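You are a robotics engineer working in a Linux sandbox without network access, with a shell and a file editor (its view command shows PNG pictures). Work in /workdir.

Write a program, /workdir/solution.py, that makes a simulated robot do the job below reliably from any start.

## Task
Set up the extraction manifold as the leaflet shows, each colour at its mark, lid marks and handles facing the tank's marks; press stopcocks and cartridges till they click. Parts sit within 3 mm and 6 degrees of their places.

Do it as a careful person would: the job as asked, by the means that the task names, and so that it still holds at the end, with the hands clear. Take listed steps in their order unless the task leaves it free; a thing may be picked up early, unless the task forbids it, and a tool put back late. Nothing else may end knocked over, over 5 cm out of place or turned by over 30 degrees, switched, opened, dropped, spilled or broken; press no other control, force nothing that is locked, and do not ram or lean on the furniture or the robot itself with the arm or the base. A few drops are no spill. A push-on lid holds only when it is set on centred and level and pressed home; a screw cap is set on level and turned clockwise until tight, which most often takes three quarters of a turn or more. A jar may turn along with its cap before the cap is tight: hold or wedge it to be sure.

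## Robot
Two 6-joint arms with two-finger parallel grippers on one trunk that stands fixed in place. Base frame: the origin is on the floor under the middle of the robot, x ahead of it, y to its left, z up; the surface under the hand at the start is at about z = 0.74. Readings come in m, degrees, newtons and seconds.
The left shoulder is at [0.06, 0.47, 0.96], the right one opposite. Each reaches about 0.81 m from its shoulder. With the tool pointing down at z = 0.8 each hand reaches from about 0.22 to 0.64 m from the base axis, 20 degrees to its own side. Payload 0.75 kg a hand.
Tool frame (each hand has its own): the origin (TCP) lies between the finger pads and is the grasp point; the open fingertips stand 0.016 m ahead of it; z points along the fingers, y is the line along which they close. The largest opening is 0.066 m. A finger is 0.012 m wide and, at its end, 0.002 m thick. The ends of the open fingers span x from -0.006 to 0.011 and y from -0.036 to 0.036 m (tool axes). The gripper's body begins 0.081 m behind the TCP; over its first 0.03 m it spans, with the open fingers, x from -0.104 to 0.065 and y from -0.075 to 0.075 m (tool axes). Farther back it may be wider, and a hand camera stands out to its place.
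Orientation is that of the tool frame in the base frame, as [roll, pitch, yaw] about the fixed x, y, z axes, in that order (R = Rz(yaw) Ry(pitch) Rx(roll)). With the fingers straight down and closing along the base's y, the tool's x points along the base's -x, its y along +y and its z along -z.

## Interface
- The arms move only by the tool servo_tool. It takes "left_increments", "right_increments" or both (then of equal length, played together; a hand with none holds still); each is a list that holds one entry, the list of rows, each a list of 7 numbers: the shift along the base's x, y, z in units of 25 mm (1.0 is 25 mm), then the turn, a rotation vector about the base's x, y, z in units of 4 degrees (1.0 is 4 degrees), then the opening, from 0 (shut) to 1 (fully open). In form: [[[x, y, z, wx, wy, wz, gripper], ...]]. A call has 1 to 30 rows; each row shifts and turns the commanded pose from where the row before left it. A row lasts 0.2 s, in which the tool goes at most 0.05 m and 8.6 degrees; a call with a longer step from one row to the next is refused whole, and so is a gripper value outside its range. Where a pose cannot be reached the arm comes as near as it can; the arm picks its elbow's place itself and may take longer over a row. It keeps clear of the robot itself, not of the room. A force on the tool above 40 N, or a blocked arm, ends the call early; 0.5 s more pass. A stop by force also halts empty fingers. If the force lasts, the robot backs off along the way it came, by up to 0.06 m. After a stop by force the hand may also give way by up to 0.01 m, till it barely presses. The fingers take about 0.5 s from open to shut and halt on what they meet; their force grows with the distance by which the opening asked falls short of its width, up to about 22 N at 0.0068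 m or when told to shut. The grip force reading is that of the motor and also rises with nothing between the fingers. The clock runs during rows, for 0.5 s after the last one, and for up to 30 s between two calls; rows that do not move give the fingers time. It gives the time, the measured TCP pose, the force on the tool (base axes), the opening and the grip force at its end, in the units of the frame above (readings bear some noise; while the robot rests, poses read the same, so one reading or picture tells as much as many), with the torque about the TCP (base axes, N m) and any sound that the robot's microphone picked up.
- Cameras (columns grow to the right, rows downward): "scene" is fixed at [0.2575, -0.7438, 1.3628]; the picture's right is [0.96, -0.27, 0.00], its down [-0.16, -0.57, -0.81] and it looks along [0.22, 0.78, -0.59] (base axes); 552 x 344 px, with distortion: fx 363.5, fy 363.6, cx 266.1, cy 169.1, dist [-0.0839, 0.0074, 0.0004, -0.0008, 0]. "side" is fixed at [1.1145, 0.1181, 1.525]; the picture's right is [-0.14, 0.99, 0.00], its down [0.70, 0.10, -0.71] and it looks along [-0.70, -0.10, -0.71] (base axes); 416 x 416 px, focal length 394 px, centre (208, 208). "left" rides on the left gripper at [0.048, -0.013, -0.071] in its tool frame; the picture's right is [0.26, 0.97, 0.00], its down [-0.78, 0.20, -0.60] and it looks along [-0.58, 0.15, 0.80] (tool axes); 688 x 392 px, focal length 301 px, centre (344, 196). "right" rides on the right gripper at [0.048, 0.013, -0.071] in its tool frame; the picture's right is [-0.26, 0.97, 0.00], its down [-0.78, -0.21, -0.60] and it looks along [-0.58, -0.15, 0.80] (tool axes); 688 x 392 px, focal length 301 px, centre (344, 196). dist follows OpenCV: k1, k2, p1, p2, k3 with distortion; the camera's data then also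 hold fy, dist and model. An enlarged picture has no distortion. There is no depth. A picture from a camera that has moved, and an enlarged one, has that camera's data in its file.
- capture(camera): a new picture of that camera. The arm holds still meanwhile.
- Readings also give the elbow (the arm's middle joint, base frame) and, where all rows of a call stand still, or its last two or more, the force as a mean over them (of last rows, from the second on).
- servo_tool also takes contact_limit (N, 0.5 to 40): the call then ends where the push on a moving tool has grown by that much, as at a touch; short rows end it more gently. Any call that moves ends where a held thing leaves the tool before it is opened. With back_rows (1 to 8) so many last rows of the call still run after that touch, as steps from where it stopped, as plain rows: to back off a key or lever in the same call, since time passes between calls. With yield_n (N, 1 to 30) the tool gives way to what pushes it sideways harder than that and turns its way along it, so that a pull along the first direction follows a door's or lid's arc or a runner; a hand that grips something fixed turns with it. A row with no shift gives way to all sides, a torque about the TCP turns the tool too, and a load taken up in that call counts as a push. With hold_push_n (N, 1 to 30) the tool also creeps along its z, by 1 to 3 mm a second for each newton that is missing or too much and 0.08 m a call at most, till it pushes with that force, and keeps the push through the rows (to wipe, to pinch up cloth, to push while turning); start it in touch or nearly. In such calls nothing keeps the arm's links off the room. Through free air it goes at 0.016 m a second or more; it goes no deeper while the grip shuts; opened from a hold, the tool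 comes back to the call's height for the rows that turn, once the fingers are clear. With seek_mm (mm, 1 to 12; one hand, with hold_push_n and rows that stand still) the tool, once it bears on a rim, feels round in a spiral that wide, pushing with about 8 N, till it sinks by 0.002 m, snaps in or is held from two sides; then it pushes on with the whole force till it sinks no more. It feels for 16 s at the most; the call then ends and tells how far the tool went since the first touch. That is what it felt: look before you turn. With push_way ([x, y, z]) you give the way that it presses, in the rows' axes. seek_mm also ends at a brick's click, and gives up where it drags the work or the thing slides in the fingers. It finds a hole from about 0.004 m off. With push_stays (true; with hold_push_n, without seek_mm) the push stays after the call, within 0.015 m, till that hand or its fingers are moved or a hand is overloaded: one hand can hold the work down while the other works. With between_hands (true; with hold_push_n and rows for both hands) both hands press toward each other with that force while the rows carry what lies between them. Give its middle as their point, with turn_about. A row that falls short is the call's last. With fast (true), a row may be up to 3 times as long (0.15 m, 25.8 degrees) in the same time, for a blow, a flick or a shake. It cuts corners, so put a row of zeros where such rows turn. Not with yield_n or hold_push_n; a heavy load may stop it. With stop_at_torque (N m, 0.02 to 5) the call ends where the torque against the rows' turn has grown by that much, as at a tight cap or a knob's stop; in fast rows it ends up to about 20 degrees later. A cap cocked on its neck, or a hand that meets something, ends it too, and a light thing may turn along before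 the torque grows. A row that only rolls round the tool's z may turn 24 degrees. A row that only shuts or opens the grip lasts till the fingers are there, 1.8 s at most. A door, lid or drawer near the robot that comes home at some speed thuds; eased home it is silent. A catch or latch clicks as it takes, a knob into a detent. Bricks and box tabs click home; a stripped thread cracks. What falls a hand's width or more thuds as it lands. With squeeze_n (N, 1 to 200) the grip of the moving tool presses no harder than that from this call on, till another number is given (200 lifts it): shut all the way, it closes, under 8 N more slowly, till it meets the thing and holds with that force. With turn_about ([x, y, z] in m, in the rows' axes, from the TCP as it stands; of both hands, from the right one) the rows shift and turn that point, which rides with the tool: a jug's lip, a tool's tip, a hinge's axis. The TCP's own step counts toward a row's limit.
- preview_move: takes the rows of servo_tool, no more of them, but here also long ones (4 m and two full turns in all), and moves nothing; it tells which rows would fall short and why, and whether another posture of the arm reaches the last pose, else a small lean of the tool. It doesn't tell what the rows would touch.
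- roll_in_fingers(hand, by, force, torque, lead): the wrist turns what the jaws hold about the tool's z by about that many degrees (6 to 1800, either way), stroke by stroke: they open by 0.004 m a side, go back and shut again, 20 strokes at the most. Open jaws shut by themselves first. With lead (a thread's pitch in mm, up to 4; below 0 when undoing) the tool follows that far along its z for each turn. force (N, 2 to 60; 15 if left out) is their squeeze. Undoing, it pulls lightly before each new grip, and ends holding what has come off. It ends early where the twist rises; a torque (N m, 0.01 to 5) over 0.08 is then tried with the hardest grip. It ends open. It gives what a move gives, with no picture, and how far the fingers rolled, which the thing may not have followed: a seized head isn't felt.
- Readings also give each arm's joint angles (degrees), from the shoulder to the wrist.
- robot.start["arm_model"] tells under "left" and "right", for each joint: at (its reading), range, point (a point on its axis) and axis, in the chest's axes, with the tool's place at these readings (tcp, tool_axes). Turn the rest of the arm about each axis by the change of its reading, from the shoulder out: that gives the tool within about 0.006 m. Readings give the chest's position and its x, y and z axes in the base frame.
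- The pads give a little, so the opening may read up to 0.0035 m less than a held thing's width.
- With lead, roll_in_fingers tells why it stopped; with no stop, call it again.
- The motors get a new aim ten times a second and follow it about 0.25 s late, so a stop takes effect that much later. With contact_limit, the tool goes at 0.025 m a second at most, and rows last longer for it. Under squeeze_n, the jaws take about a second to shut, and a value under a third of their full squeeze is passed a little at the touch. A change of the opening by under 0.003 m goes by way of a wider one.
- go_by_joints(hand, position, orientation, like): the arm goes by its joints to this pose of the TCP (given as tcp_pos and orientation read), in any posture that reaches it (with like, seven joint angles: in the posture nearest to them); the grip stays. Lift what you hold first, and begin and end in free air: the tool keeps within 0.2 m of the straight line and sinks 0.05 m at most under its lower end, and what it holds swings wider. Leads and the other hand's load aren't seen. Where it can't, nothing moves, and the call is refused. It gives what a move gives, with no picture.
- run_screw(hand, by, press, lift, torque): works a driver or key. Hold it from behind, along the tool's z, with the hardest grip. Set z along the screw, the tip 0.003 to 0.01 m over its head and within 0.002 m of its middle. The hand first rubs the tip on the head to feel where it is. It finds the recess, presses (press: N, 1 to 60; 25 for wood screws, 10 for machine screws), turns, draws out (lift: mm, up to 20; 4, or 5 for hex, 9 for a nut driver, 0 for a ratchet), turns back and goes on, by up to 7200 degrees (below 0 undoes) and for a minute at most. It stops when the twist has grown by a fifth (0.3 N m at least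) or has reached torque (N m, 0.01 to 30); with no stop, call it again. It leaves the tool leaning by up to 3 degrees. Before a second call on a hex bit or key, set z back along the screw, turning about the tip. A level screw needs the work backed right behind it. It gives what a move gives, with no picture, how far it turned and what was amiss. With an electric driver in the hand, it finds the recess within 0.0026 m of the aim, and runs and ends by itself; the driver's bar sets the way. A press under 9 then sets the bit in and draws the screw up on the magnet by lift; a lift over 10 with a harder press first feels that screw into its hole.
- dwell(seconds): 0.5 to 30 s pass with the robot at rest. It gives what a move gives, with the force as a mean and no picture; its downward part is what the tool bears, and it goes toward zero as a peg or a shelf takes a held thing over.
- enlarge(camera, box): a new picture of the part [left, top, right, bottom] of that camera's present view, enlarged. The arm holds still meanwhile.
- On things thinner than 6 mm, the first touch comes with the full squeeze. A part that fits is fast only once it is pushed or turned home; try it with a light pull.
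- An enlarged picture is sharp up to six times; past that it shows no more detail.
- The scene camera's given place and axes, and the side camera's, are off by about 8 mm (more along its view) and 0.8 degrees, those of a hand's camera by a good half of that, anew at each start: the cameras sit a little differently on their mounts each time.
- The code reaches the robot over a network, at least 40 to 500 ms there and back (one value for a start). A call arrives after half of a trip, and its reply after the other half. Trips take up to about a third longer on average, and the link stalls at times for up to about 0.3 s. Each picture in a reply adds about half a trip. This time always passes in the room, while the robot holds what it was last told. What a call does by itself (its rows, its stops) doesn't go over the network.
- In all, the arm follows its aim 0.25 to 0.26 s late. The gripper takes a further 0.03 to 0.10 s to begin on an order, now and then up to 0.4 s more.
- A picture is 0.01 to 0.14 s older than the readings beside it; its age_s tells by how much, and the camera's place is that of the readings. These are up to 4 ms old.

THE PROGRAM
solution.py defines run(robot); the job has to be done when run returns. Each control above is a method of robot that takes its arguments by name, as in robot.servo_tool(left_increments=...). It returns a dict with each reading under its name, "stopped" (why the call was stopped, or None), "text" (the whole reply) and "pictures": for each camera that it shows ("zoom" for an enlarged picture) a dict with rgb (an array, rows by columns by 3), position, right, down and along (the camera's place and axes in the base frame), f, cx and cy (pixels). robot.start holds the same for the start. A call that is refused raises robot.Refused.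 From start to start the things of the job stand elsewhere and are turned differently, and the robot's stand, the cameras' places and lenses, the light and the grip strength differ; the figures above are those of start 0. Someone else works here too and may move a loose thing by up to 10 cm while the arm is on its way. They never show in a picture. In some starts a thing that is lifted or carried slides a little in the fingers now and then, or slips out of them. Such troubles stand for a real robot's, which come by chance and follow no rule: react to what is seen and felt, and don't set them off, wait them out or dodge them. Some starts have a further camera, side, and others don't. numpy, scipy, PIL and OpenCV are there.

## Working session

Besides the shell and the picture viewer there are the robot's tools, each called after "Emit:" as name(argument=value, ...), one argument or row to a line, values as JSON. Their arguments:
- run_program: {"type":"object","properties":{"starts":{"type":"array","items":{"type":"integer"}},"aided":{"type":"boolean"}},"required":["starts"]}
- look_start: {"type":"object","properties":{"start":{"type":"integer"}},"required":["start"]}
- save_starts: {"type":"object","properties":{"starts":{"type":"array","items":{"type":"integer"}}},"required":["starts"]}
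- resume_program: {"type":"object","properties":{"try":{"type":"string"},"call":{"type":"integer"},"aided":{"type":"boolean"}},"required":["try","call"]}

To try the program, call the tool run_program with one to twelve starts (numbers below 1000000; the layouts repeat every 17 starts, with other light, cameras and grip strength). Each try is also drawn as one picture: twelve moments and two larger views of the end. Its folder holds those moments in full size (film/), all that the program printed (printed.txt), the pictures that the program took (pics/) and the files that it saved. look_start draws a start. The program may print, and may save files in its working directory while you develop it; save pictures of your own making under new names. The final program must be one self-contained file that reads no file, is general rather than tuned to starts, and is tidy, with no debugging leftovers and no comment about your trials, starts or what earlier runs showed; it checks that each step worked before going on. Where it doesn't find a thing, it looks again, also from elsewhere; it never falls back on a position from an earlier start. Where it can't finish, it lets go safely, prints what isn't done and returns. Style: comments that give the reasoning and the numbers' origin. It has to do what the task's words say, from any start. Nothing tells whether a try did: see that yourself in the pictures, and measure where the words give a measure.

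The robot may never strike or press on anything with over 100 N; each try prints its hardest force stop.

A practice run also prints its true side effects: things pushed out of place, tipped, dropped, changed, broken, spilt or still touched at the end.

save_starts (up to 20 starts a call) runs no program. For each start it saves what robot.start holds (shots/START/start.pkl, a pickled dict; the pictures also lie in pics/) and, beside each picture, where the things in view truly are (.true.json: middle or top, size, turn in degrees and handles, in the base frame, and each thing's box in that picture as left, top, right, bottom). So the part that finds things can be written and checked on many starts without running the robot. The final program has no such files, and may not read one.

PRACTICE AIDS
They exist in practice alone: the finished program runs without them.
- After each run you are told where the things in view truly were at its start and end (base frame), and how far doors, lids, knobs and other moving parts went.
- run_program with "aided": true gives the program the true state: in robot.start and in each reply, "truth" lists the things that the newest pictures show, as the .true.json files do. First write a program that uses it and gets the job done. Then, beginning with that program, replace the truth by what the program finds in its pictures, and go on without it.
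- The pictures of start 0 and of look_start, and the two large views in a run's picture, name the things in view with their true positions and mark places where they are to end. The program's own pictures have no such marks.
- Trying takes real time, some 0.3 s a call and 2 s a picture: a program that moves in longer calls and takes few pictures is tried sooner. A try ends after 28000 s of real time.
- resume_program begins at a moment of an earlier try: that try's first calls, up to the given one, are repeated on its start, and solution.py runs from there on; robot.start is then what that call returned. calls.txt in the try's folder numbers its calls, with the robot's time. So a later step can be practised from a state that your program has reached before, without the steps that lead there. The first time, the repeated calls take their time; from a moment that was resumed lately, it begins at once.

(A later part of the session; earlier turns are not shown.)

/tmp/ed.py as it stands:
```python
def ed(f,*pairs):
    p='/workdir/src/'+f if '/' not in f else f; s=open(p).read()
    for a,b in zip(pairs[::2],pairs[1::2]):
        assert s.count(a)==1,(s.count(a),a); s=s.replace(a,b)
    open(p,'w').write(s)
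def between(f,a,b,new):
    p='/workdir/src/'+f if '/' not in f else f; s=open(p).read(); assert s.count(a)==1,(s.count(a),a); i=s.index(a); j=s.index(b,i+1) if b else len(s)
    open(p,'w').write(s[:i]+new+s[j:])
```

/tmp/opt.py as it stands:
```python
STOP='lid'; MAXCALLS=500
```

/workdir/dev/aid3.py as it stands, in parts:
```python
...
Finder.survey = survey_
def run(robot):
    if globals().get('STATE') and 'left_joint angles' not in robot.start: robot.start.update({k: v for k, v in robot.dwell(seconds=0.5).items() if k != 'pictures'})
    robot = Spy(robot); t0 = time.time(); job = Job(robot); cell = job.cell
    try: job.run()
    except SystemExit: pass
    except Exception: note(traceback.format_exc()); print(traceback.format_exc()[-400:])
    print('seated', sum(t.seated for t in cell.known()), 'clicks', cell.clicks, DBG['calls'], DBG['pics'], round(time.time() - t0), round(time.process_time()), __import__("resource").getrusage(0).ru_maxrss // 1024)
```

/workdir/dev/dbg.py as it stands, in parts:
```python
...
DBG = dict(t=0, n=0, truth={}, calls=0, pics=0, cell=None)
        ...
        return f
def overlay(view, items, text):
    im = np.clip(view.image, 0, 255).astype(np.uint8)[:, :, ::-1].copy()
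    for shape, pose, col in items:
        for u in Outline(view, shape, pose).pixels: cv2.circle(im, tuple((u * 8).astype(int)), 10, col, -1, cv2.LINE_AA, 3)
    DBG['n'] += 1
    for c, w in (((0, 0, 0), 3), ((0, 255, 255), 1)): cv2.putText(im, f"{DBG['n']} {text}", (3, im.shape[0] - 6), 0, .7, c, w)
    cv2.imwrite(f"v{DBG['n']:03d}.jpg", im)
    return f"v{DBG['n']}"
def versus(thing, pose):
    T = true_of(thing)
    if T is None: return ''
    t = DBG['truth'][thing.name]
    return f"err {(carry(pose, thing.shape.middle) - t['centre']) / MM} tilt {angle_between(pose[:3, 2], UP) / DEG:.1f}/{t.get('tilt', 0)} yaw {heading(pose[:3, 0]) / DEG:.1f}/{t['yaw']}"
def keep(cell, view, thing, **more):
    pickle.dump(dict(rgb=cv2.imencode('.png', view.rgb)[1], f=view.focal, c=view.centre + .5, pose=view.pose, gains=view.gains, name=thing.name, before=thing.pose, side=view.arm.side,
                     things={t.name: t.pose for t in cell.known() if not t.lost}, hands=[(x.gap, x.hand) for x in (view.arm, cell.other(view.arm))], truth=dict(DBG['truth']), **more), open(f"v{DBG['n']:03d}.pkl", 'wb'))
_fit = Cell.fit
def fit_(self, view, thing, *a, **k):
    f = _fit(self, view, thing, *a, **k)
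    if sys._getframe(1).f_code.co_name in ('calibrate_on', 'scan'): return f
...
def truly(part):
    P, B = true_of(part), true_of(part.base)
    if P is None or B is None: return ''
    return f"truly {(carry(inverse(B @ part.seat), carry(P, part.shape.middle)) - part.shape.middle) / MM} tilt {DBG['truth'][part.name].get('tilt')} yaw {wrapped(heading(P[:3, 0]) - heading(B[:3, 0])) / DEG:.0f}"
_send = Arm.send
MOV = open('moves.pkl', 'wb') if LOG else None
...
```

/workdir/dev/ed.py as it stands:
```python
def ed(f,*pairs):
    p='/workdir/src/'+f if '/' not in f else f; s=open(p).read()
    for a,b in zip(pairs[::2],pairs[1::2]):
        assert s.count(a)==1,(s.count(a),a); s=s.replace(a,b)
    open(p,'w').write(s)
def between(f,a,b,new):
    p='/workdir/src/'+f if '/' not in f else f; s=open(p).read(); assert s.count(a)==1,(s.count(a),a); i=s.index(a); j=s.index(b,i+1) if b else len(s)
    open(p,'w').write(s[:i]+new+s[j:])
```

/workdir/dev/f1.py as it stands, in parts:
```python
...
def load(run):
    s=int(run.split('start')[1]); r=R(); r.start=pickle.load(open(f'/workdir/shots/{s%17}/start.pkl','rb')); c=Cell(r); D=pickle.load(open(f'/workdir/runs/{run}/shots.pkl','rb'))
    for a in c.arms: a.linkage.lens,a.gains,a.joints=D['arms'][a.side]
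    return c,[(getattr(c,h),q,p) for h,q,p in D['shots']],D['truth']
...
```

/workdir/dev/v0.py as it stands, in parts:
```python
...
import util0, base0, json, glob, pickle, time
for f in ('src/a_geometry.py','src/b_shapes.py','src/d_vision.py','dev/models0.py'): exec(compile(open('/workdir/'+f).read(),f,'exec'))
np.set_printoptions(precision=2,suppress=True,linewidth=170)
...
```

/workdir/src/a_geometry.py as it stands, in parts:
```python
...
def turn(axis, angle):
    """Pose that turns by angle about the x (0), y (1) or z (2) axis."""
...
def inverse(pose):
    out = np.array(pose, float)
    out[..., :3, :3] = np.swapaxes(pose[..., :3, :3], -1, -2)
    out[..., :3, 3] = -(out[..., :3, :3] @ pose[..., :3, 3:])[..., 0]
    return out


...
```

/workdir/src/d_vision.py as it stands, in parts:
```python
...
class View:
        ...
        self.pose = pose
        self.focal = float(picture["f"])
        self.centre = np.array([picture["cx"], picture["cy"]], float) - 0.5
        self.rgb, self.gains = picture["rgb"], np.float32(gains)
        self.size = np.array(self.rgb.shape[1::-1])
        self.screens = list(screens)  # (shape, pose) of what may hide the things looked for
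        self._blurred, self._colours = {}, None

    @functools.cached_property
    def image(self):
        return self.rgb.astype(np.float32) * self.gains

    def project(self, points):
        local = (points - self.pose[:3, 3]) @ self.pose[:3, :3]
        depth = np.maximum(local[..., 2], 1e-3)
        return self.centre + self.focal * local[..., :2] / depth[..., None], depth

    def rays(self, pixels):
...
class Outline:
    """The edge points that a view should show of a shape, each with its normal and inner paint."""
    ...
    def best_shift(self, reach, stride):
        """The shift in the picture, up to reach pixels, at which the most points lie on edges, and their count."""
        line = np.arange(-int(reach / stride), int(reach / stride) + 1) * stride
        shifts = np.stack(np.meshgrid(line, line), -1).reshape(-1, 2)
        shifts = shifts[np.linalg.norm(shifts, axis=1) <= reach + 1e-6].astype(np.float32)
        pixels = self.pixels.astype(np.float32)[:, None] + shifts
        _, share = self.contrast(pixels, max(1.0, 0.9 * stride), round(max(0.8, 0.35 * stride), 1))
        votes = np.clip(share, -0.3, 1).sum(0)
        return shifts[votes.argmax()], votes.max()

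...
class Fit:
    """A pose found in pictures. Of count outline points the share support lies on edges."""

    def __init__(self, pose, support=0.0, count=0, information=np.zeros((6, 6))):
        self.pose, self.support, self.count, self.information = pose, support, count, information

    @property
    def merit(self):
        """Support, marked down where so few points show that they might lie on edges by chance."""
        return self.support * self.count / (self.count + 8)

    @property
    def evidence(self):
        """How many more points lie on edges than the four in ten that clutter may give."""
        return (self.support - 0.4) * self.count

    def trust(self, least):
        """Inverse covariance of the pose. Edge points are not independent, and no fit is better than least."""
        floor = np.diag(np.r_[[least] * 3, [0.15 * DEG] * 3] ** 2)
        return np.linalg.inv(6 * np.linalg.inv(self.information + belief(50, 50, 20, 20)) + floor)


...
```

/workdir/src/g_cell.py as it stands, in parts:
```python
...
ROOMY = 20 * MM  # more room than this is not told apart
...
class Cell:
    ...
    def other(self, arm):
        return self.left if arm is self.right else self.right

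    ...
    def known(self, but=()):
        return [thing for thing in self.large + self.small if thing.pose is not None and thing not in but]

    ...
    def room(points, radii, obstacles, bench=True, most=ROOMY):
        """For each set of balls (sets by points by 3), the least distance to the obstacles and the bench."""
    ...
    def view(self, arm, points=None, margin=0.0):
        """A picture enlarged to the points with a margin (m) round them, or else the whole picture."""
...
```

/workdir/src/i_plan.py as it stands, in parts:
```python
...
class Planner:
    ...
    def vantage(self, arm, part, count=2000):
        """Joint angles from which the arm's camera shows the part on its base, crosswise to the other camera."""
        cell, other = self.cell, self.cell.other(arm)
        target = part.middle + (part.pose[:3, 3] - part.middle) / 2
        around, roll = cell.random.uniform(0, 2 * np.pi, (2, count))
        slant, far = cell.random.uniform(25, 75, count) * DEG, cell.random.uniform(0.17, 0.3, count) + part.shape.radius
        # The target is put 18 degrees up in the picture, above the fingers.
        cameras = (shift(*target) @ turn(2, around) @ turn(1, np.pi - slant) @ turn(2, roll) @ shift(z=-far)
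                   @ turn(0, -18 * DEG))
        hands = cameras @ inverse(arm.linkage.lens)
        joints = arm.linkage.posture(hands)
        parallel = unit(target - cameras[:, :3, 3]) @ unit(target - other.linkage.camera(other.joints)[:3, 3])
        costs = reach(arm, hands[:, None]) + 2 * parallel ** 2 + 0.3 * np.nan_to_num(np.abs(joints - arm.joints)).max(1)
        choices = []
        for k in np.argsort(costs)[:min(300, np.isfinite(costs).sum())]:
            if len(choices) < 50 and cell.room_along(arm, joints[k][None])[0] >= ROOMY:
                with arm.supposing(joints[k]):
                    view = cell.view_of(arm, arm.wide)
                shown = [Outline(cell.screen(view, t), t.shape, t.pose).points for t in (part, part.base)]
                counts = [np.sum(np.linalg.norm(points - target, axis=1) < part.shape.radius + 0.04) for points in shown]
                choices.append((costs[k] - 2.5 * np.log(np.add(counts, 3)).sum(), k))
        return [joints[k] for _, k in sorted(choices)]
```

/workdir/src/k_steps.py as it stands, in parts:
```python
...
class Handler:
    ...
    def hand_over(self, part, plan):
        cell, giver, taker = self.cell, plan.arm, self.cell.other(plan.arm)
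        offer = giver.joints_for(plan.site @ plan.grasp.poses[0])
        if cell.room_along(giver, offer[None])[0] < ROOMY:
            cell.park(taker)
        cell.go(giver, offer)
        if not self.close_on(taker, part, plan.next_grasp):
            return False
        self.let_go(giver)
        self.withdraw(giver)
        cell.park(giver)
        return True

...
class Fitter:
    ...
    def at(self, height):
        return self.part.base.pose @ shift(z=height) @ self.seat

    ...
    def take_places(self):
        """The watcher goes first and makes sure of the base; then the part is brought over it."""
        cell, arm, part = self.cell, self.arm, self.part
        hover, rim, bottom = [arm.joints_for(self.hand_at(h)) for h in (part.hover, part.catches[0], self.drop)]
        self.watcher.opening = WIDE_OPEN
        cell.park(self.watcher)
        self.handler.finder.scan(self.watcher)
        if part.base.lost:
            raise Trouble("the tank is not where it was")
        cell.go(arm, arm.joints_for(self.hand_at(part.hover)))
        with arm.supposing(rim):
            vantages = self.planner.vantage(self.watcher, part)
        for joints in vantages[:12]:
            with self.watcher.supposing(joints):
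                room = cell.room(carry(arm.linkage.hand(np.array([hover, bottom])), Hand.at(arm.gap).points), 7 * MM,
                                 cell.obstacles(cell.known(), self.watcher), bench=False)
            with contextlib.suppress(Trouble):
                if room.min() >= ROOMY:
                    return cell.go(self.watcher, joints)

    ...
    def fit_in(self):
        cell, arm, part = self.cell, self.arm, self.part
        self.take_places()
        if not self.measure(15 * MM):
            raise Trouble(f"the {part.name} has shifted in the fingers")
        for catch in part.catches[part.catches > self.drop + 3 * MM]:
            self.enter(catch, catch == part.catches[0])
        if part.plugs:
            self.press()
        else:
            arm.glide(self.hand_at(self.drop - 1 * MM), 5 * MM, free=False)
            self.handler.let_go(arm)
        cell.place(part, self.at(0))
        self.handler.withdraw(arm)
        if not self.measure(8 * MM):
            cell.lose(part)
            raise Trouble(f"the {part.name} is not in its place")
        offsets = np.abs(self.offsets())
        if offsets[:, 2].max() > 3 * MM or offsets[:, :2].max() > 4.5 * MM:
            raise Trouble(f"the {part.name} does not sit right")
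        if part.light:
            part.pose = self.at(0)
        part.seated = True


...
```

```bash
cd /workdir; sed -n '/INSTALL rack/,/INSTALL yellow/p' runs/015_start1/log.txt | sed 's/ err .*//' | cut -c1-150; grep -E "TROUBLE|RESULT|LOSE" runs/015_start*/log.txt | cut -c1-150; ls runs/015_start*/state*
```

```text
167s c91 INSTALL rack
167s c91 PLAN rack 0.5L(94,z78 l10) 
175s c94 v28 l rack m0.90 n86 [1.3 0.3 -0.4 0.1 -1.1 0. ]
181s c97 settle left 3 [-0.4 1.2 -1.2 0.3 0.2 0.2]
183s c98 settle left 0 [-0.4 -0.3 -0.7 0.1 0.1 -0. ]
185s c99 grip left 0.0 11.1 [-0. 0.1 0.2]
188s c101 v29 l rack m0.81 n54 [0. 0.1 -0. 0.2 -0.3 -0.1]
188s c101 PLAN rack -0.5L(94,z77 l10) 
194s c103 vantage 0
194s c105 v30 l rack m0.80 n75 [-0.1 0.2 -0.2 0.2 0.2 0.1]
194s c105 v31 l tank m0.00 n0 [0. 0. 0. 0. 0. 0.]
194s c105 v32 r rack m0.73 n76 [-0.2 6.6 -3.6 0.4 1.2 0.3]
194s c105 v33 r tank m0.69 n205 [-0. 2.9 -0.9 0.4 -0.6 0.1]
194s c105 v34 l rack m0.80 n75 [0.3 0.1 0. 0.1 -0.4 0. ]
194s c105 v35 l tank m0.00 n0 [0. 0. 0. 0. 0. 0.]
194s c105 v36 r rack m0.73 n76 [-0.1 2.1 -1.2 0.2 0.4 0.1]
194s c105 v37 r tank m0.69 n205 [0.1 0. 0.5 0.2 -0.6 -0. ]
194s c105 MEASURE True off [-0.2 0.9 116.8] zmax 117.1 ang [-0.2 0.6 0. ] truly [2.2 0.2 119. ] tilt 1 yaw 0
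200s c108 settle left 3 [0.5 -0.6 -0. -0.1 -0.1 0.2]
200s c110 v38 l rack m0.83 n78 [0.4 0.2 -0.1 0. -0.5 0.1]
200s c110 v39 l tank m0.00 n0 [0. 0. 0. 0. 0. 0.]
200s c110 v40 r rack m0.75 n104 [0.2 4.8 -2.7 0.2 0.5 0.1]
200s c110 v41 r tank m0.71 n201 [-0.4 6.4 -2.5 0.5 -0.2 0.2]
200s c110 v42 l rack m0.83 n78 [0.2 0.1 0. 0.1 -0.3 0. ]
200s c110 v43 l tank m0.00 n0 [0. 0. 0. 0. 0. 0.]
200s c110 v44 r rack m0.74 n106 [-0.1 1.5 -0.9 0.1 0.4 0.1]
200s c110 v45 r tank m0.71 n201 [0. 0.9 -0.5 0.3 -0.4 0. ]
200s c110 MEASURE True off [0.4 -2.1 98.6] zmax 99.3 ang [-0.2 -0.2 0.1] truly [4.1 -0.2 100. ] tilt 0 yaw 0
205s c112 settle left 2 [0.1 0.1 -0.6 0.1 0.1 0. ]
207s c115 v46 l rack m0.82 n82 [-0.1 0.2 -0.2 0.2 -0. -0. ]
207s c115 v47 l tank m0.00 n0 [0. 0. 0. 0. 0. 0.]
207s c115 v48 r rack m0.85 n116 [-0.2 4.4 -2.3 0.3 0.7 0.1]
207s c115 v49 r tank m0.72 n201 [-0.8 4.6 -1.5 0.4 -0.2 0.1]
207s c115 v50 l rack m0.82 n82 [0.1 0.1 0. 0.1 -0.2 0. ]
207s c115 v51 l tank m0.00 n0 [0. 0. 0. 0. 0. 0.]
207s c115 v52 r rack m0.84 n114 [-0.1 1.4 -0.9 0. 0.3 0.1]
207s c115 v53 r tank m0.72 n201 [0. 0.5 -0.2 0.2 -0.3 0. ]
207s c115 MEASURE True off [1. -0.9 87.1] zmax 87.2 ang [-0.1 0.1 0.2] truly [2.4 1.2 89. ] tilt 0 yaw 0
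207s c115 ENTERED 94.0 off [1. -0.9 87.1] zmax 87.2 ang [-0.1 0.1 0.2]
210s c118 v54 l rack m0.80 n82 [0.1 0.2 -0.2 0.3 -0.2 0. ]
210s c118 v55 l tank m0.00 n0 [0. 0. 0. 0. 0. 0.]
210s c118 v56 r rack m0.86 n138 [0.1 4.9 -2.8 0.3 0.6 0. ]
210s c118 v57 r tank m0.73 n198 [-0.6 3.8 -1.4 0.3 -0. 0.2]
210s c118 v58 l rack m0.80 n82 [0.1 0.1 0. 0.1 -0.2 0. ]
210s c118 v59 l tank m0.00 n0 [0. 0. 0. 0. 0. 0.]
210s c118 v60 r rack m0.86 n138 [-0.1 1.7 -1.1 0. 0.3 0.1]
210s c118 v61 r tank m0.72 n198 [0. 0.5 -0.3 0.2 -0.2 0. ]
210s c118 MEASURE True off [-0.6 0.2 71.1] zmax 71.2 ang [0. 0. -0.1] truly [2. -0.7 74. ] tilt 0 yaw 0
210s c118 ENTERED 79.0 off [-0.6 0.2 71.1] zmax 71.2 ang [0. 0. -0.1]
215s c121 v62 l rack m0.84 n83 [0.1 0. -0.1 -0. -0.2 -0. ]
215s c121 v63 l tank m0.00 n0 [0. 0. 0. 0. 0. 0.]
215s c121 v64 r rack m0.79 n146 [0.1 1.2 -0.5 -0.1 0.4 -0.1]
215s c121 v65 r tank m0.72 n198 [-0.4 4.5 -2.2 0.2 0.1 -0.1]
215s c121 v66 l rack m0.84 n83 [0.1 0.1 -0. 0.1 -0.2 0. ]
215s c121 v67 l tank m0.00 n0 [0. 0. 0. 0. 0. 0.]
215s c121 v68 r rack m0.79 n146 [-0.1 0.3 -0.2 -0. 0.2 0. ]
215s c121 v69 r tank m0.72 n198 [0. 0.8 -0.6 0.2 -0.1 0. ]
215s c121 MEASURE True off [0.1 -3.3 44.1] zmax 44.9 ang [-0.4 -0.1 0. ] truly [2. -0.7 45. ] tilt 0 yaw 0
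215s c121 clicked False off [0.1 -3.3 44.1] zmax 44.9 ang [-0.4 -0.1 0. ]
222s c125 settle left 4 [-0.6 0.1 0.5 0. 0.1 0. ]
224s c128 v70 l rack m0.84 n83 [0.1 0.1 -0. 0.1 -0.2 -0.1]
224s c128 v71 l tank m0.00 n0 [0. 0. 0. 0. 0. 0.]
224s c128 v72 r rack m0.80 n148 [-0.6 1.9 -0.6 0.1 0.5 -0.1]
224s c128 v73 r tank m0.71 n198 [-0.4 1.9 -0.7 0.2 0. -0.1]
224s c128 v74 l rack m0.82 n83 [0.1 0.1 0. 0.1 -0.2 0. ]
224s c128 v75 l tank m0.00 n0 [0. 0. 0. 0. 0. 0.]
224s c128 v76 r rack m0.80 n147 [-0.1 1.1 -0.8 0. 0.3 0.1]
224s c128 v77 r tank m0.71 n198 [0. 0.4 -0.3 0.1 -0.1 0. ]
224s c128 MEASURE True off [0.5 0.2 42.3] zmax 42.8 ang [-0.2 -0.3 -0.2] truly [-1. -0.1 43. ] tilt 0 yaw 0
224s c128 ENTERED 47.0 off [0.5 0.2 42.3] zmax 42.8 ang [-0.2 -0.3 -0.2]
231s c130 grip left 17.1 17.0 [1.2 -1.4 0.5]
233s c133 v78 l rack m0.88 n60 [0.7 -1.1 -0.2 -0.2 0.4 -0. ]
233s c133 v79 l tank m0.08 n26 [0.6 -1.6 -0.1 -0. -0. -0.1]
233s c133 v80 r rack m0.72 n162 [0.2 0.4 -1. -0.3 0.7 -0.2]
233s c133 v81 r tank m0.70 n209 [-0.8 2. -0.6 0.1 0.3 -0. ]
233s c133 v82 l rack m0.88 n60 [0.1 0.1 -0. 0.1 -0.1 0. ]
233s c133 v83 l tank m0.08 n26 [1. -2.2 -0.1 -0. -0. -0.2]
233s c133 v84 r rack m0.72 n162 [-0.1 0.4 -0.3 -0. 0.1 0. ]
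233s c133 v85 r tank m0.70 n209 [-0. 0.1 -0.2 0. 0.1 0. ]
233s c133 MEASURE True off [1. -1.5 -0.5] zmax 0.3 ang [-0.4 0.3 -0.1] truly [0.2 0.7 0. ] tilt 0 yaw 0
233s c133 RESULT rack True truly [0.2 0.7 0. ] tilt 0 yaw 0 cpu 6
233s c133 INSTALL red tube
233s c133 PLAN red tube 1.8L(1,z72 l40) 
240s c136 v86 l red tube m0.78 n28 [0.8 -2. -0.1 -1.1 -0.7 0. ]
245s c138 settle left 2 [0.3 -0.9 2. -0.1 0. -0.2]
248s c140 settle left 1 [-0.2 0.3 0.1 0.2 -0.1 0.2]
250s c141 grip left 0.0 14.3 [-0. -0.1 -0. ]
253s c143 v87 l red tube m0.68 n22 [0.8 1.8 0.8 2.1 -0.8 0. ]
253s c143 PLAN red tube 0.3L(2,z71 l38) 
263s c146 vantage 0
263s c148 v88 l red tube m0.72 n21 [0.3 -0.3 -0.3 -0.2 -0.1 -0. ]
263s c148 v89 l rack m0.00 n0 [0. 0. 0. 0. 0. 0.]
263s c148 v90 r red tube m0.73 n22 [0.7 4.9 -3.7 0.2 0.4 0. ]
263s c148 v91 r rack m0.82 n146 [-0.1 2.7 -1.7 0.1 0.1 -0.1]
263s c148 v92 l red tube m0.72 n21 [0.2 -0.3 0.2 -0.4 -0.3 -0. ]
263s c148 v93 l rack m0.00 n0 [0. 0. 0. 0. 0. 0.]
263s c148 v94 r red tube m0.73 n22 [0.2 4.8 -3.2 -0.2 0.3 -0. ]
263s c148 v95 r rack m0.82 n146 [0.1 0.8 -0.6 0.1 0. 0. ]
263s c148 MEASURE True off [-2.9 -2.2 117.3] zmax 117.3 ang [0. -0.1 -0.1] truly [121.7 -4. 116. ] tilt 1 yaw -137
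268s c150 settle left 2 [1.1 0.5 0.7 -0. 0. 0.2]
268s c152 v96 l red tube m0.69 n21 [0.3 0.2 0. 0.2 -0.3 0. ]
268s c152 v97 l rack m0.76 n38 [0.5 -1.2 -0.4 -0.2 -0.2 0.1]
268s c152 v98 r red tube m0.72 n21 [-0.2 1.8 -1.3 0.3 0.7 0. ]
268s c152 v99 r rack m0.72 n106 [0.4 0. 0.4 0. -0.1 -0. ]
268s c152 v100 l red tube m0.70 n21 [0.3 0. 0.5 -0.5 -0.7 -0. ]
268s c152 v101 l rack m0.76 n38 [0.2 -0.3 -0.5 -0.2 -0.1 -0. ]
268s c152 v102 r red tube m0.73 n22 [-0.2 1.5 -1.8 -0.6 0.4 0. ]
268s c152 v103 r rack m0.71 n107 [0. -0.1 0.1 0. -0.1 -0. ]
268s c152 MEASURE True off [0.5 1.7 50.1] zmax 50.2 ang [0.7 0.4 -0.4] truly [119.7 0.6 50. ] tilt 1 yaw -137
275s c155 settle left 3 [-0.1 0.2 0.3 -0.2 0.3 0.3]
277s c156 ENTERED 46.0 off [-1.4 -1. 40.5] zmax 40.5 ang [-0.3 0.2 0.1]
281s c158 grip left 22.0 21.9 [-0.6 -0.4 0. ]
284s c161 v104 l red tube m0.60 n15 [0.3 -0.7 1.6 -1.1 -0.3 -0. ]
284s c161 v105 l rack m0.82 n36 [-0.9 -0.5 -0.4 -0.7 -0.4 0.2]
284s c161 v106 r red tube m0.73 n25 [-0.1 1.4 -1.1 -1.1 0.6 -0. ]
284s c161 v107 r rack m0.69 n73 [0.2 -0.5 1. 0.2 -0.4 -0.4]
284s c161 v108 l red tube m0.60 n15 [0.6 -0.5 0.8 -0.8 -0.8 0. ]
284s c161 v109 l rack m0.82 n36 [-0.6 -0. -0.5 -0.6 -0.3 0.4]
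284s c161 v110 r red tube m0.72 n24 [0. 0.9 -1.8 -0.8 0.2 -0. ]
284s c161 v111 r rack m0.69 n75 [0.1 -0.2 0.2 0.1 -0.1 -0. ]
284s c161 MEASURE True off [0.3 0. 0.8] zmax 0.9 ang [-0.4 0.5 0.1] truly [119.4 -0.4 0. ] tilt 0 yaw -136
284s c161 RESULT red tube True truly [119.4 -0.4 0. ] tilt 0 yaw -136 cpu 3
284s c161 INSTALL yellow tube
runs/015_start1/log.txt:233s c133 RESULT rack True truly [0.2 0.7 0. ] tilt 0 yaw 0 cpu 6
runs/015_start1/log.txt:284s c161 RESULT red tube True truly [119.4 -0.4 0. ] tilt 0 yaw -136 cpu 3
runs/015_start1/log.txt:329s c187 RESULT yellow tube True truly [40.4 -0.6 0. ] tilt 0 yaw -48 cpu 3
runs/015_start1/log.txt:374s c215 RESULT green tube True truly [-40.4 0.6 0. ] tilt 0 yaw -44 cpu 3
runs/015_start1/log.txt:434s c251 RESULT blue tube True truly [-119.7 -0.6 0. ] tilt 0 yaw 26 cpu 3
runs/015_start10/log.txt:242s c119 RESULT rack True truly [-0.4 -1.8 0. ] tilt 0 yaw 0 cpu 5
runs/015_start10/log.txt:300s c153 RESULT red tube True truly [119.6 0.7 0. ] tilt 0 yaw 13 cpu 4
runs/015_start10/log.txt:357s c184 RESULT yellow tube True truly [39.7 0.7 0. ] tilt 0 yaw 2 cpu 4
runs/015_start10/log.txt:402s c210 RESULT green tube True truly [-40.2 0.6 0. ] tilt 0 yaw 47 cpu 4
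runs/015_start10/log.txt:463s c245 RESULT blue tube True truly [-120.5 -0.3 0. ] tilt 0 yaw 3 cpu 4
runs/015_start1/state_133.pkl
runs/015_start1/state_161.pkl
runs/015_start1/state_187.pkl
runs/015_start1/state_215.pkl
runs/015_start1/state_251.pkl
runs/015_start1/state_91.pkl
runs/015_start10/state_119.pkl
runs/015_start10/state_153.pkl
runs/015_start10/state_184.pkl
runs/015_start10/state_210.pkl
runs/015_start10/state_245.pkl
runs/015_start10/state_78.pkl
```

```bash
cd /workdir/dev; cat > /tmp/e.py <<'E'
from ed import *
ed('k_steps.py','''        if part.light:
            part.pose = self.at(0)
''','''        # The rack's holes are counted from the tank's first mark, whichever way round it went in.
        part.pose = (self.at(0) if part.light else part.pose) @ inverse(self.seat) @ part.seat
''','if room.min() >= ROOMY:','if room.min() > ROOMY / 2:','offer[None])[0] < ROOMY:','offer[None])[0] < 0.9 * ROOMY:')
ed('i_plan.py','joints[k][None])[0] >= ROOMY:','joints[k][None])[0] > 0.9 * ROOMY:')
E
python3 - < /tmp/e.py; cd ..; echo "STATE='/workdir/runs/015_start1/state_251.pkl'; STOP='green stopcock'; MAXCALLS=450" > /tmp/opt.py; ./mk.sh dev/dbg.py dev/aid3.py /tmp/opt.py
```

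```text
(no output)
```

Emit:
resume_program(
  try="015_start1",
  call=251,
  aided=true,
)

```text
start 1: the program ran to its end; ended at 684 s after 123 calls; force stops 0; side effects: none; picture: runs/016_start1/film.png
truly, at the start (base frame, m): glass manifold tank middle [0.475, -0.016, 0.795], turned -77.0 degrees; white tube rack middle [0.425, 0.3, 0.793], turned -90.0 degrees; manifold lid middle [0.507, 0.3, 0.768], turned -90.0 degrees; red collection tube middle [0.35, 0.274, 0.789], turned -90.0 degrees; yellow collection tube middle [0.35, 0.378, 0.789], turned -90.0 degrees; green collection tube middle [0.35, 0.222, 0.789], turned -90.0 degrees; blue collection tube middle [0.35, 0.326, 0.789], turned -90.0 degrees; red stopcock middle [0.298, -0.365, 0.75], turned -105.0 degrees; red extraction cartridge middle [0.55, -0.309, 0.749], turned 164.0 degrees; yellow stopcock middle [0.612, -0.103, 0.75], turned 145.0 degrees; yellow extraction cartridge middle [0.496, -0.404, 0.756], turned -162.0 degrees; green stopcock middle [0.454, -0.275, 0.757], turned 96.0 degrees; green extraction cartridge middle [0.319, -0.084, 0.749], turned 146.0 degrees; blue stopcock middle [0.259, -0.334, 0.75], turned -126.0 degrees; blue extraction cartridge middle [0.339, 0.013, 0.749], turned -162.0 degrees; manifold tube board middle [0.425, 0.3, 0.756], turned -90.0 degrees
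truly, at the end (base frame, m): glass manifold tank middle [0.475, -0.016, 0.795], turned -77.0 degrees; white tube rack middle [0.471, -0.003, 0.801], turned -77.0 degrees; manifold lid middle [0.472, 0.0, 0.848], turned -77.0 degrees; red collection tube middle [0.486, -0.06, 0.801], turned 147.0 degrees; yellow collection tube middle [0.476, -0.022, 0.801], turned -124.0 degrees; green collection tube middle [0.467, 0.018, 0.801], turned -121.0 degrees; blue collection tube middle [0.457, 0.055, 0.801], turned -51.0 degrees; red stopcock middle [0.455, 0.058, 0.877], turned -78.0 degrees; red extraction cartridge middle [0.55, -0.309, 0.749], turned 164.0 degrees; yellow stopcock middle [0.464, 0.019, 0.877], turned -76.0 degrees; yellow extraction cartridge middle [0.496, -0.404, 0.756], turned -162.0 degrees; green stopcock middle [0.454, -0.275, 0.757], turned 96.0 degrees; green extraction cartridge middle [0.319, -0.084, 0.749], turned 146.0 degrees; blue stopcock middle [0.259, -0.334, 0.75], turned -126.0 degrees; blue extraction cartridge middle [0.339, 0.013, 0.749], turned -162.0 degrees; manifold cartridge board middle [0.427, -0.315, 0.759], turned -95.0 degrees
seated 8 clicks 2 372 38 440 20 167
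```

```bash
cd /workdir; cat > lg.sh <<'E'
#!/bin/bash
# lg.sh run from to [v]  : log lines between call numbers
awk -v a=$2 -v b=$3 -v v=${4:-0} '{c=substr($2,2)+0; if(c>=a&&c<=b&&(v||$3!~/^v[0-9]/)) {$1=""; print}}' /workdir/runs/$1/log.txt | sed 's/ yaw [-0-9./]*//; s/ zmax [-0-9.]*//' | cut -c2-150
E
chmod +x lg.sh; ./lg.sh 016_start1 0 999 | grep -v settle
```

```text
c251 INSTALL lid
c251 PLAN lid 0.7L(1,z26 l20)
c259 grip left 0.0 59.4 [0.7 0.3 0.1]
c261 PLAN lid -0.5L(0,z26 l20)
c263 vantage 50
c266 MEASURE True off [-2.1 -1.2 43. ] ang [0.8 -0.8 0.3] truly [1.3 -3.7 45.4] tilt 2
c269 MEASURE True off [0.6 -0.3 21.7] ang [-0.8 0.7 0.3] truly [1. -0.5 23.4] tilt 0
c275 MEASURE True off [2. 0.7 14.1] ang [-0.3 -0.3 -0.1] truly [1. -0.5 16.4] tilt 2
c275 ENTERED 19.0 off [2. 0.7 14.1] ang [-0.3 -0.3 -0.1]
c277 grip left 66.0 65.9 [-0.6 0. -0. ]
c280 MEASURE True off [0.3 0.6 -2.4] ang [-0.3 0.9 -0. ] truly [1. -0.5 0.4] tilt 0
c280 RESULT lid True truly [1. -0.5 0.4] tilt 0 cpu 4
c280 INSTALL red stopcock
c280 PLAN red stopcock 2.2R(2,z12 l105^)(2,z23 l30) [374.5 3.4 1007.6]
c294 grip right 0.0 11.6 [-0.9 -1.2 0.7]
c296 PLAN red stopcock 3.0R(1,z14 l98^)(2,z23 l30) [454.8 1. 1010.9]
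c305 grip left 0.0 10.5 [-0. -0. 0.]
c306 grip right 22.6 22.7 [-0.8 0.1 4.3]
c309 PLAN red stopcock -0.9L(-0,z23 l27)
c311 vantage 50
c314 MEASURE True off [-0.8 0.8 45.2] ang [1.8 -0.7 -0.7] truly [-0.8 -1.8 45.1] tilt 1
c317 MEASURE True off [-1.4 0.7 10.9] ang [-0.3 -0.1 -0.1] truly [-0.8 -1.8 10.1] tilt 1
c319 clicked False off [0.5 -1.1 5.5] ang [-0.6 -0.2 -0.2]
c323 TEXT ['heard: snap'] None
c323 ENTERED 6.0 off [-0.5 1.4 0.7] ang [0.1 -0.1 -0.1]
c323 bear 2
c324 clicked True off [-0.4 1.6 0.7] ang [0.2 -0.1 -0.3]
c324 bear 2.5
c326 grip left 21.5 21.3 [-0.9 -0.5 0.1]
c326 clicked True off [-0.4 1.5 0.6] ang [0.2 -0.2 -0.3]
c329 MEASURE True off [0.1 -0. 0.4] ang [1.4 -0.7 -1.2] truly [-0.3 0.1 0.1] tilt 0
c329 RESULT red stopcock True truly [-0.3 0.1 0.1] tilt 0 cpu 6
c329 INSTALL yellow stopcock
c329 PLAN yellow stopcock 5.9R(0,z12 l157^) [369.6 -181.1 762.7] cpu 2
c339 grip right 0.0 12.2 [0.8 -0.6 1.5]
c341 PLAN yellow stopcock 2.2R(0,z12 l168^)(2,z23 l30^) [445.5 -13.8 1007.4]
c351 grip left 0.0 10.5 [-0.2 -0.4 0.2]
c352 grip right 22.9 22.7 [-0.7 -0.2 2. ]
c355 PLAN yellow stopcock -0.7L(2,z23 l32^)
c358 vantage 50
c361 MEASURE True off [0.7 -1. 46. ] ang [0.3 -0.2 -0.4] truly [1.6 -0.3 46.1] tilt 1
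c364 MEASURE True off [0.6 -1.3 10.9] ang [0. -0.5 -0.7] truly [0.7 -0.1 10.1] tilt 1
c366 TEXT ['heard: snap'] None
c366 ENTERED 6.0 off [1.2 -0.5 0.5] ang [-0.1 -0.2 -0.1]
c366 bear 2
c367 clicked True off [1.3 0.2 0.5] ang [0.2 -0.4 -0.4]
c367 bear 2.5
c369 grip left 21.3 21.3 [0. -0. -0.1]
c369 clicked True off [1.3 0.4 0.4] ang [0.4 -0.8 -0.8]
c372 MEASURE True off [-0.1 -0.5 0.1] ang [-0.2 -0.5 1.1] truly [-0.3 0.1 0.1] tilt 0
c372 RESULT yellow stopcock True truly [-0.3 0.1 0.1] tilt 0 cpu 7
c372 INSTALL green stopcock
```

```bash
cd /workdir/dev; df -h /workdir | tail -1; du -sh ../runs ../runs/015_start1 ../runs/015_start1/pics; cat > /tmp/e.py <<'E'
from ed import *
ed('d_vision.py','''    @functools.cached_property
    def image(self):''','''    @property
    def image(self):''','round(max(0.8, 0.35 * stride), 1))','0.8 if stride < 3.3 else 1.5)')
between('/workdir/dev/dbg.py','def overlay(','def versus(','''def overlay(view, items, text):
    im = np.clip(view.image, 0, 255).astype(np.uint8)[:, :, ::-1].copy()
    if not hasattr(view, 'n'): DBG['n'] += 1; view.n = DBG['n']; view.drawn = {}; view.fits = []
    shape, pose, col = items[0]; view.drawn[shape] = Outline(view, shape, pose).pixels, text
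    for (px, _), col in zip(view.drawn.values(), [(255, 0, 255), (255, 255, 0), (0, 128, 255)] * 9):
        for u in px: cv2.circle(im, tuple((u * 8).astype(int)), 10, col, -1, cv2.LINE_AA, 3)
    for c, w in (((0, 0, 0), 3), ((0, 255, 255), 1)): cv2.putText(im, f"{view.n} " + ', '.join(t for _, t in view.drawn.values()), (3, im.shape[0] - 6), 0, .7, c, w)
    cv2.imwrite(f"v{view.n:03d}.jpg", im)
    return f"v{view.n}"
''')
between('/workdir/dev/dbg.py','def keep(','_fit = Cell.fit','''def keep(cell, view, thing, **more):
    view.fits.append(dict(pose=view.pose, name=thing.name, before=thing.pose, things={t.name: t.pose for t in cell.known() if not t.lost}, **more))
    pickle.dump(dict(rgb=cv2.imencode('.png', view.rgb)[1] if len(view.fits) == 1 else view.png, f=view.focal, c=view.centre + .5, gains=view.gains, side=view.arm.side, fits=view.fits,
                     hands=[(x.gap, x.hand) for x in (view.arm, cell.other(view.arm))], truth=dict(DBG['truth']), **view.fits[-1]), open(f"v{view.n:03d}.pkl", 'wb'))
    if len(view.fits) == 1: view.png = pickle.load(open(f"v{view.n:03d}.pkl", 'rb'))['rgb']
''')
ed('/workdir/dev/dbg.py',"    if P is None or B is None: return ''\n","    if P is None or B is None: return ''\n    if B[:3, 0] @ part.base.pose[:3, 0] < 0: B = B @ turn(2, np.pi)\n")
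ed('/workdir/dev/aid3.py',"def run(robot):\n","def run(robot):\n    global print\n    _print = print\n    def print(*a, **k): _print(*a, **k) if k or sys._getframe(1).f_code.co_name == 'run' else None\n")
E
python3 - < /tmp/e.py; cd ..; sed -i 's/    _print = print/    _print = __import__("builtins").print/' dev/aid3.py; rm -f runs/01[56]*/v*.pkl; echo "MAXCALLS=1100" > /tmp/opt.py; ./mk.sh dev/dbg.py dev/aid3.py /tmp/opt.py
```

```text
/dev/vda        252G  2.7G   79G   4% /
1.3G	../runs
```

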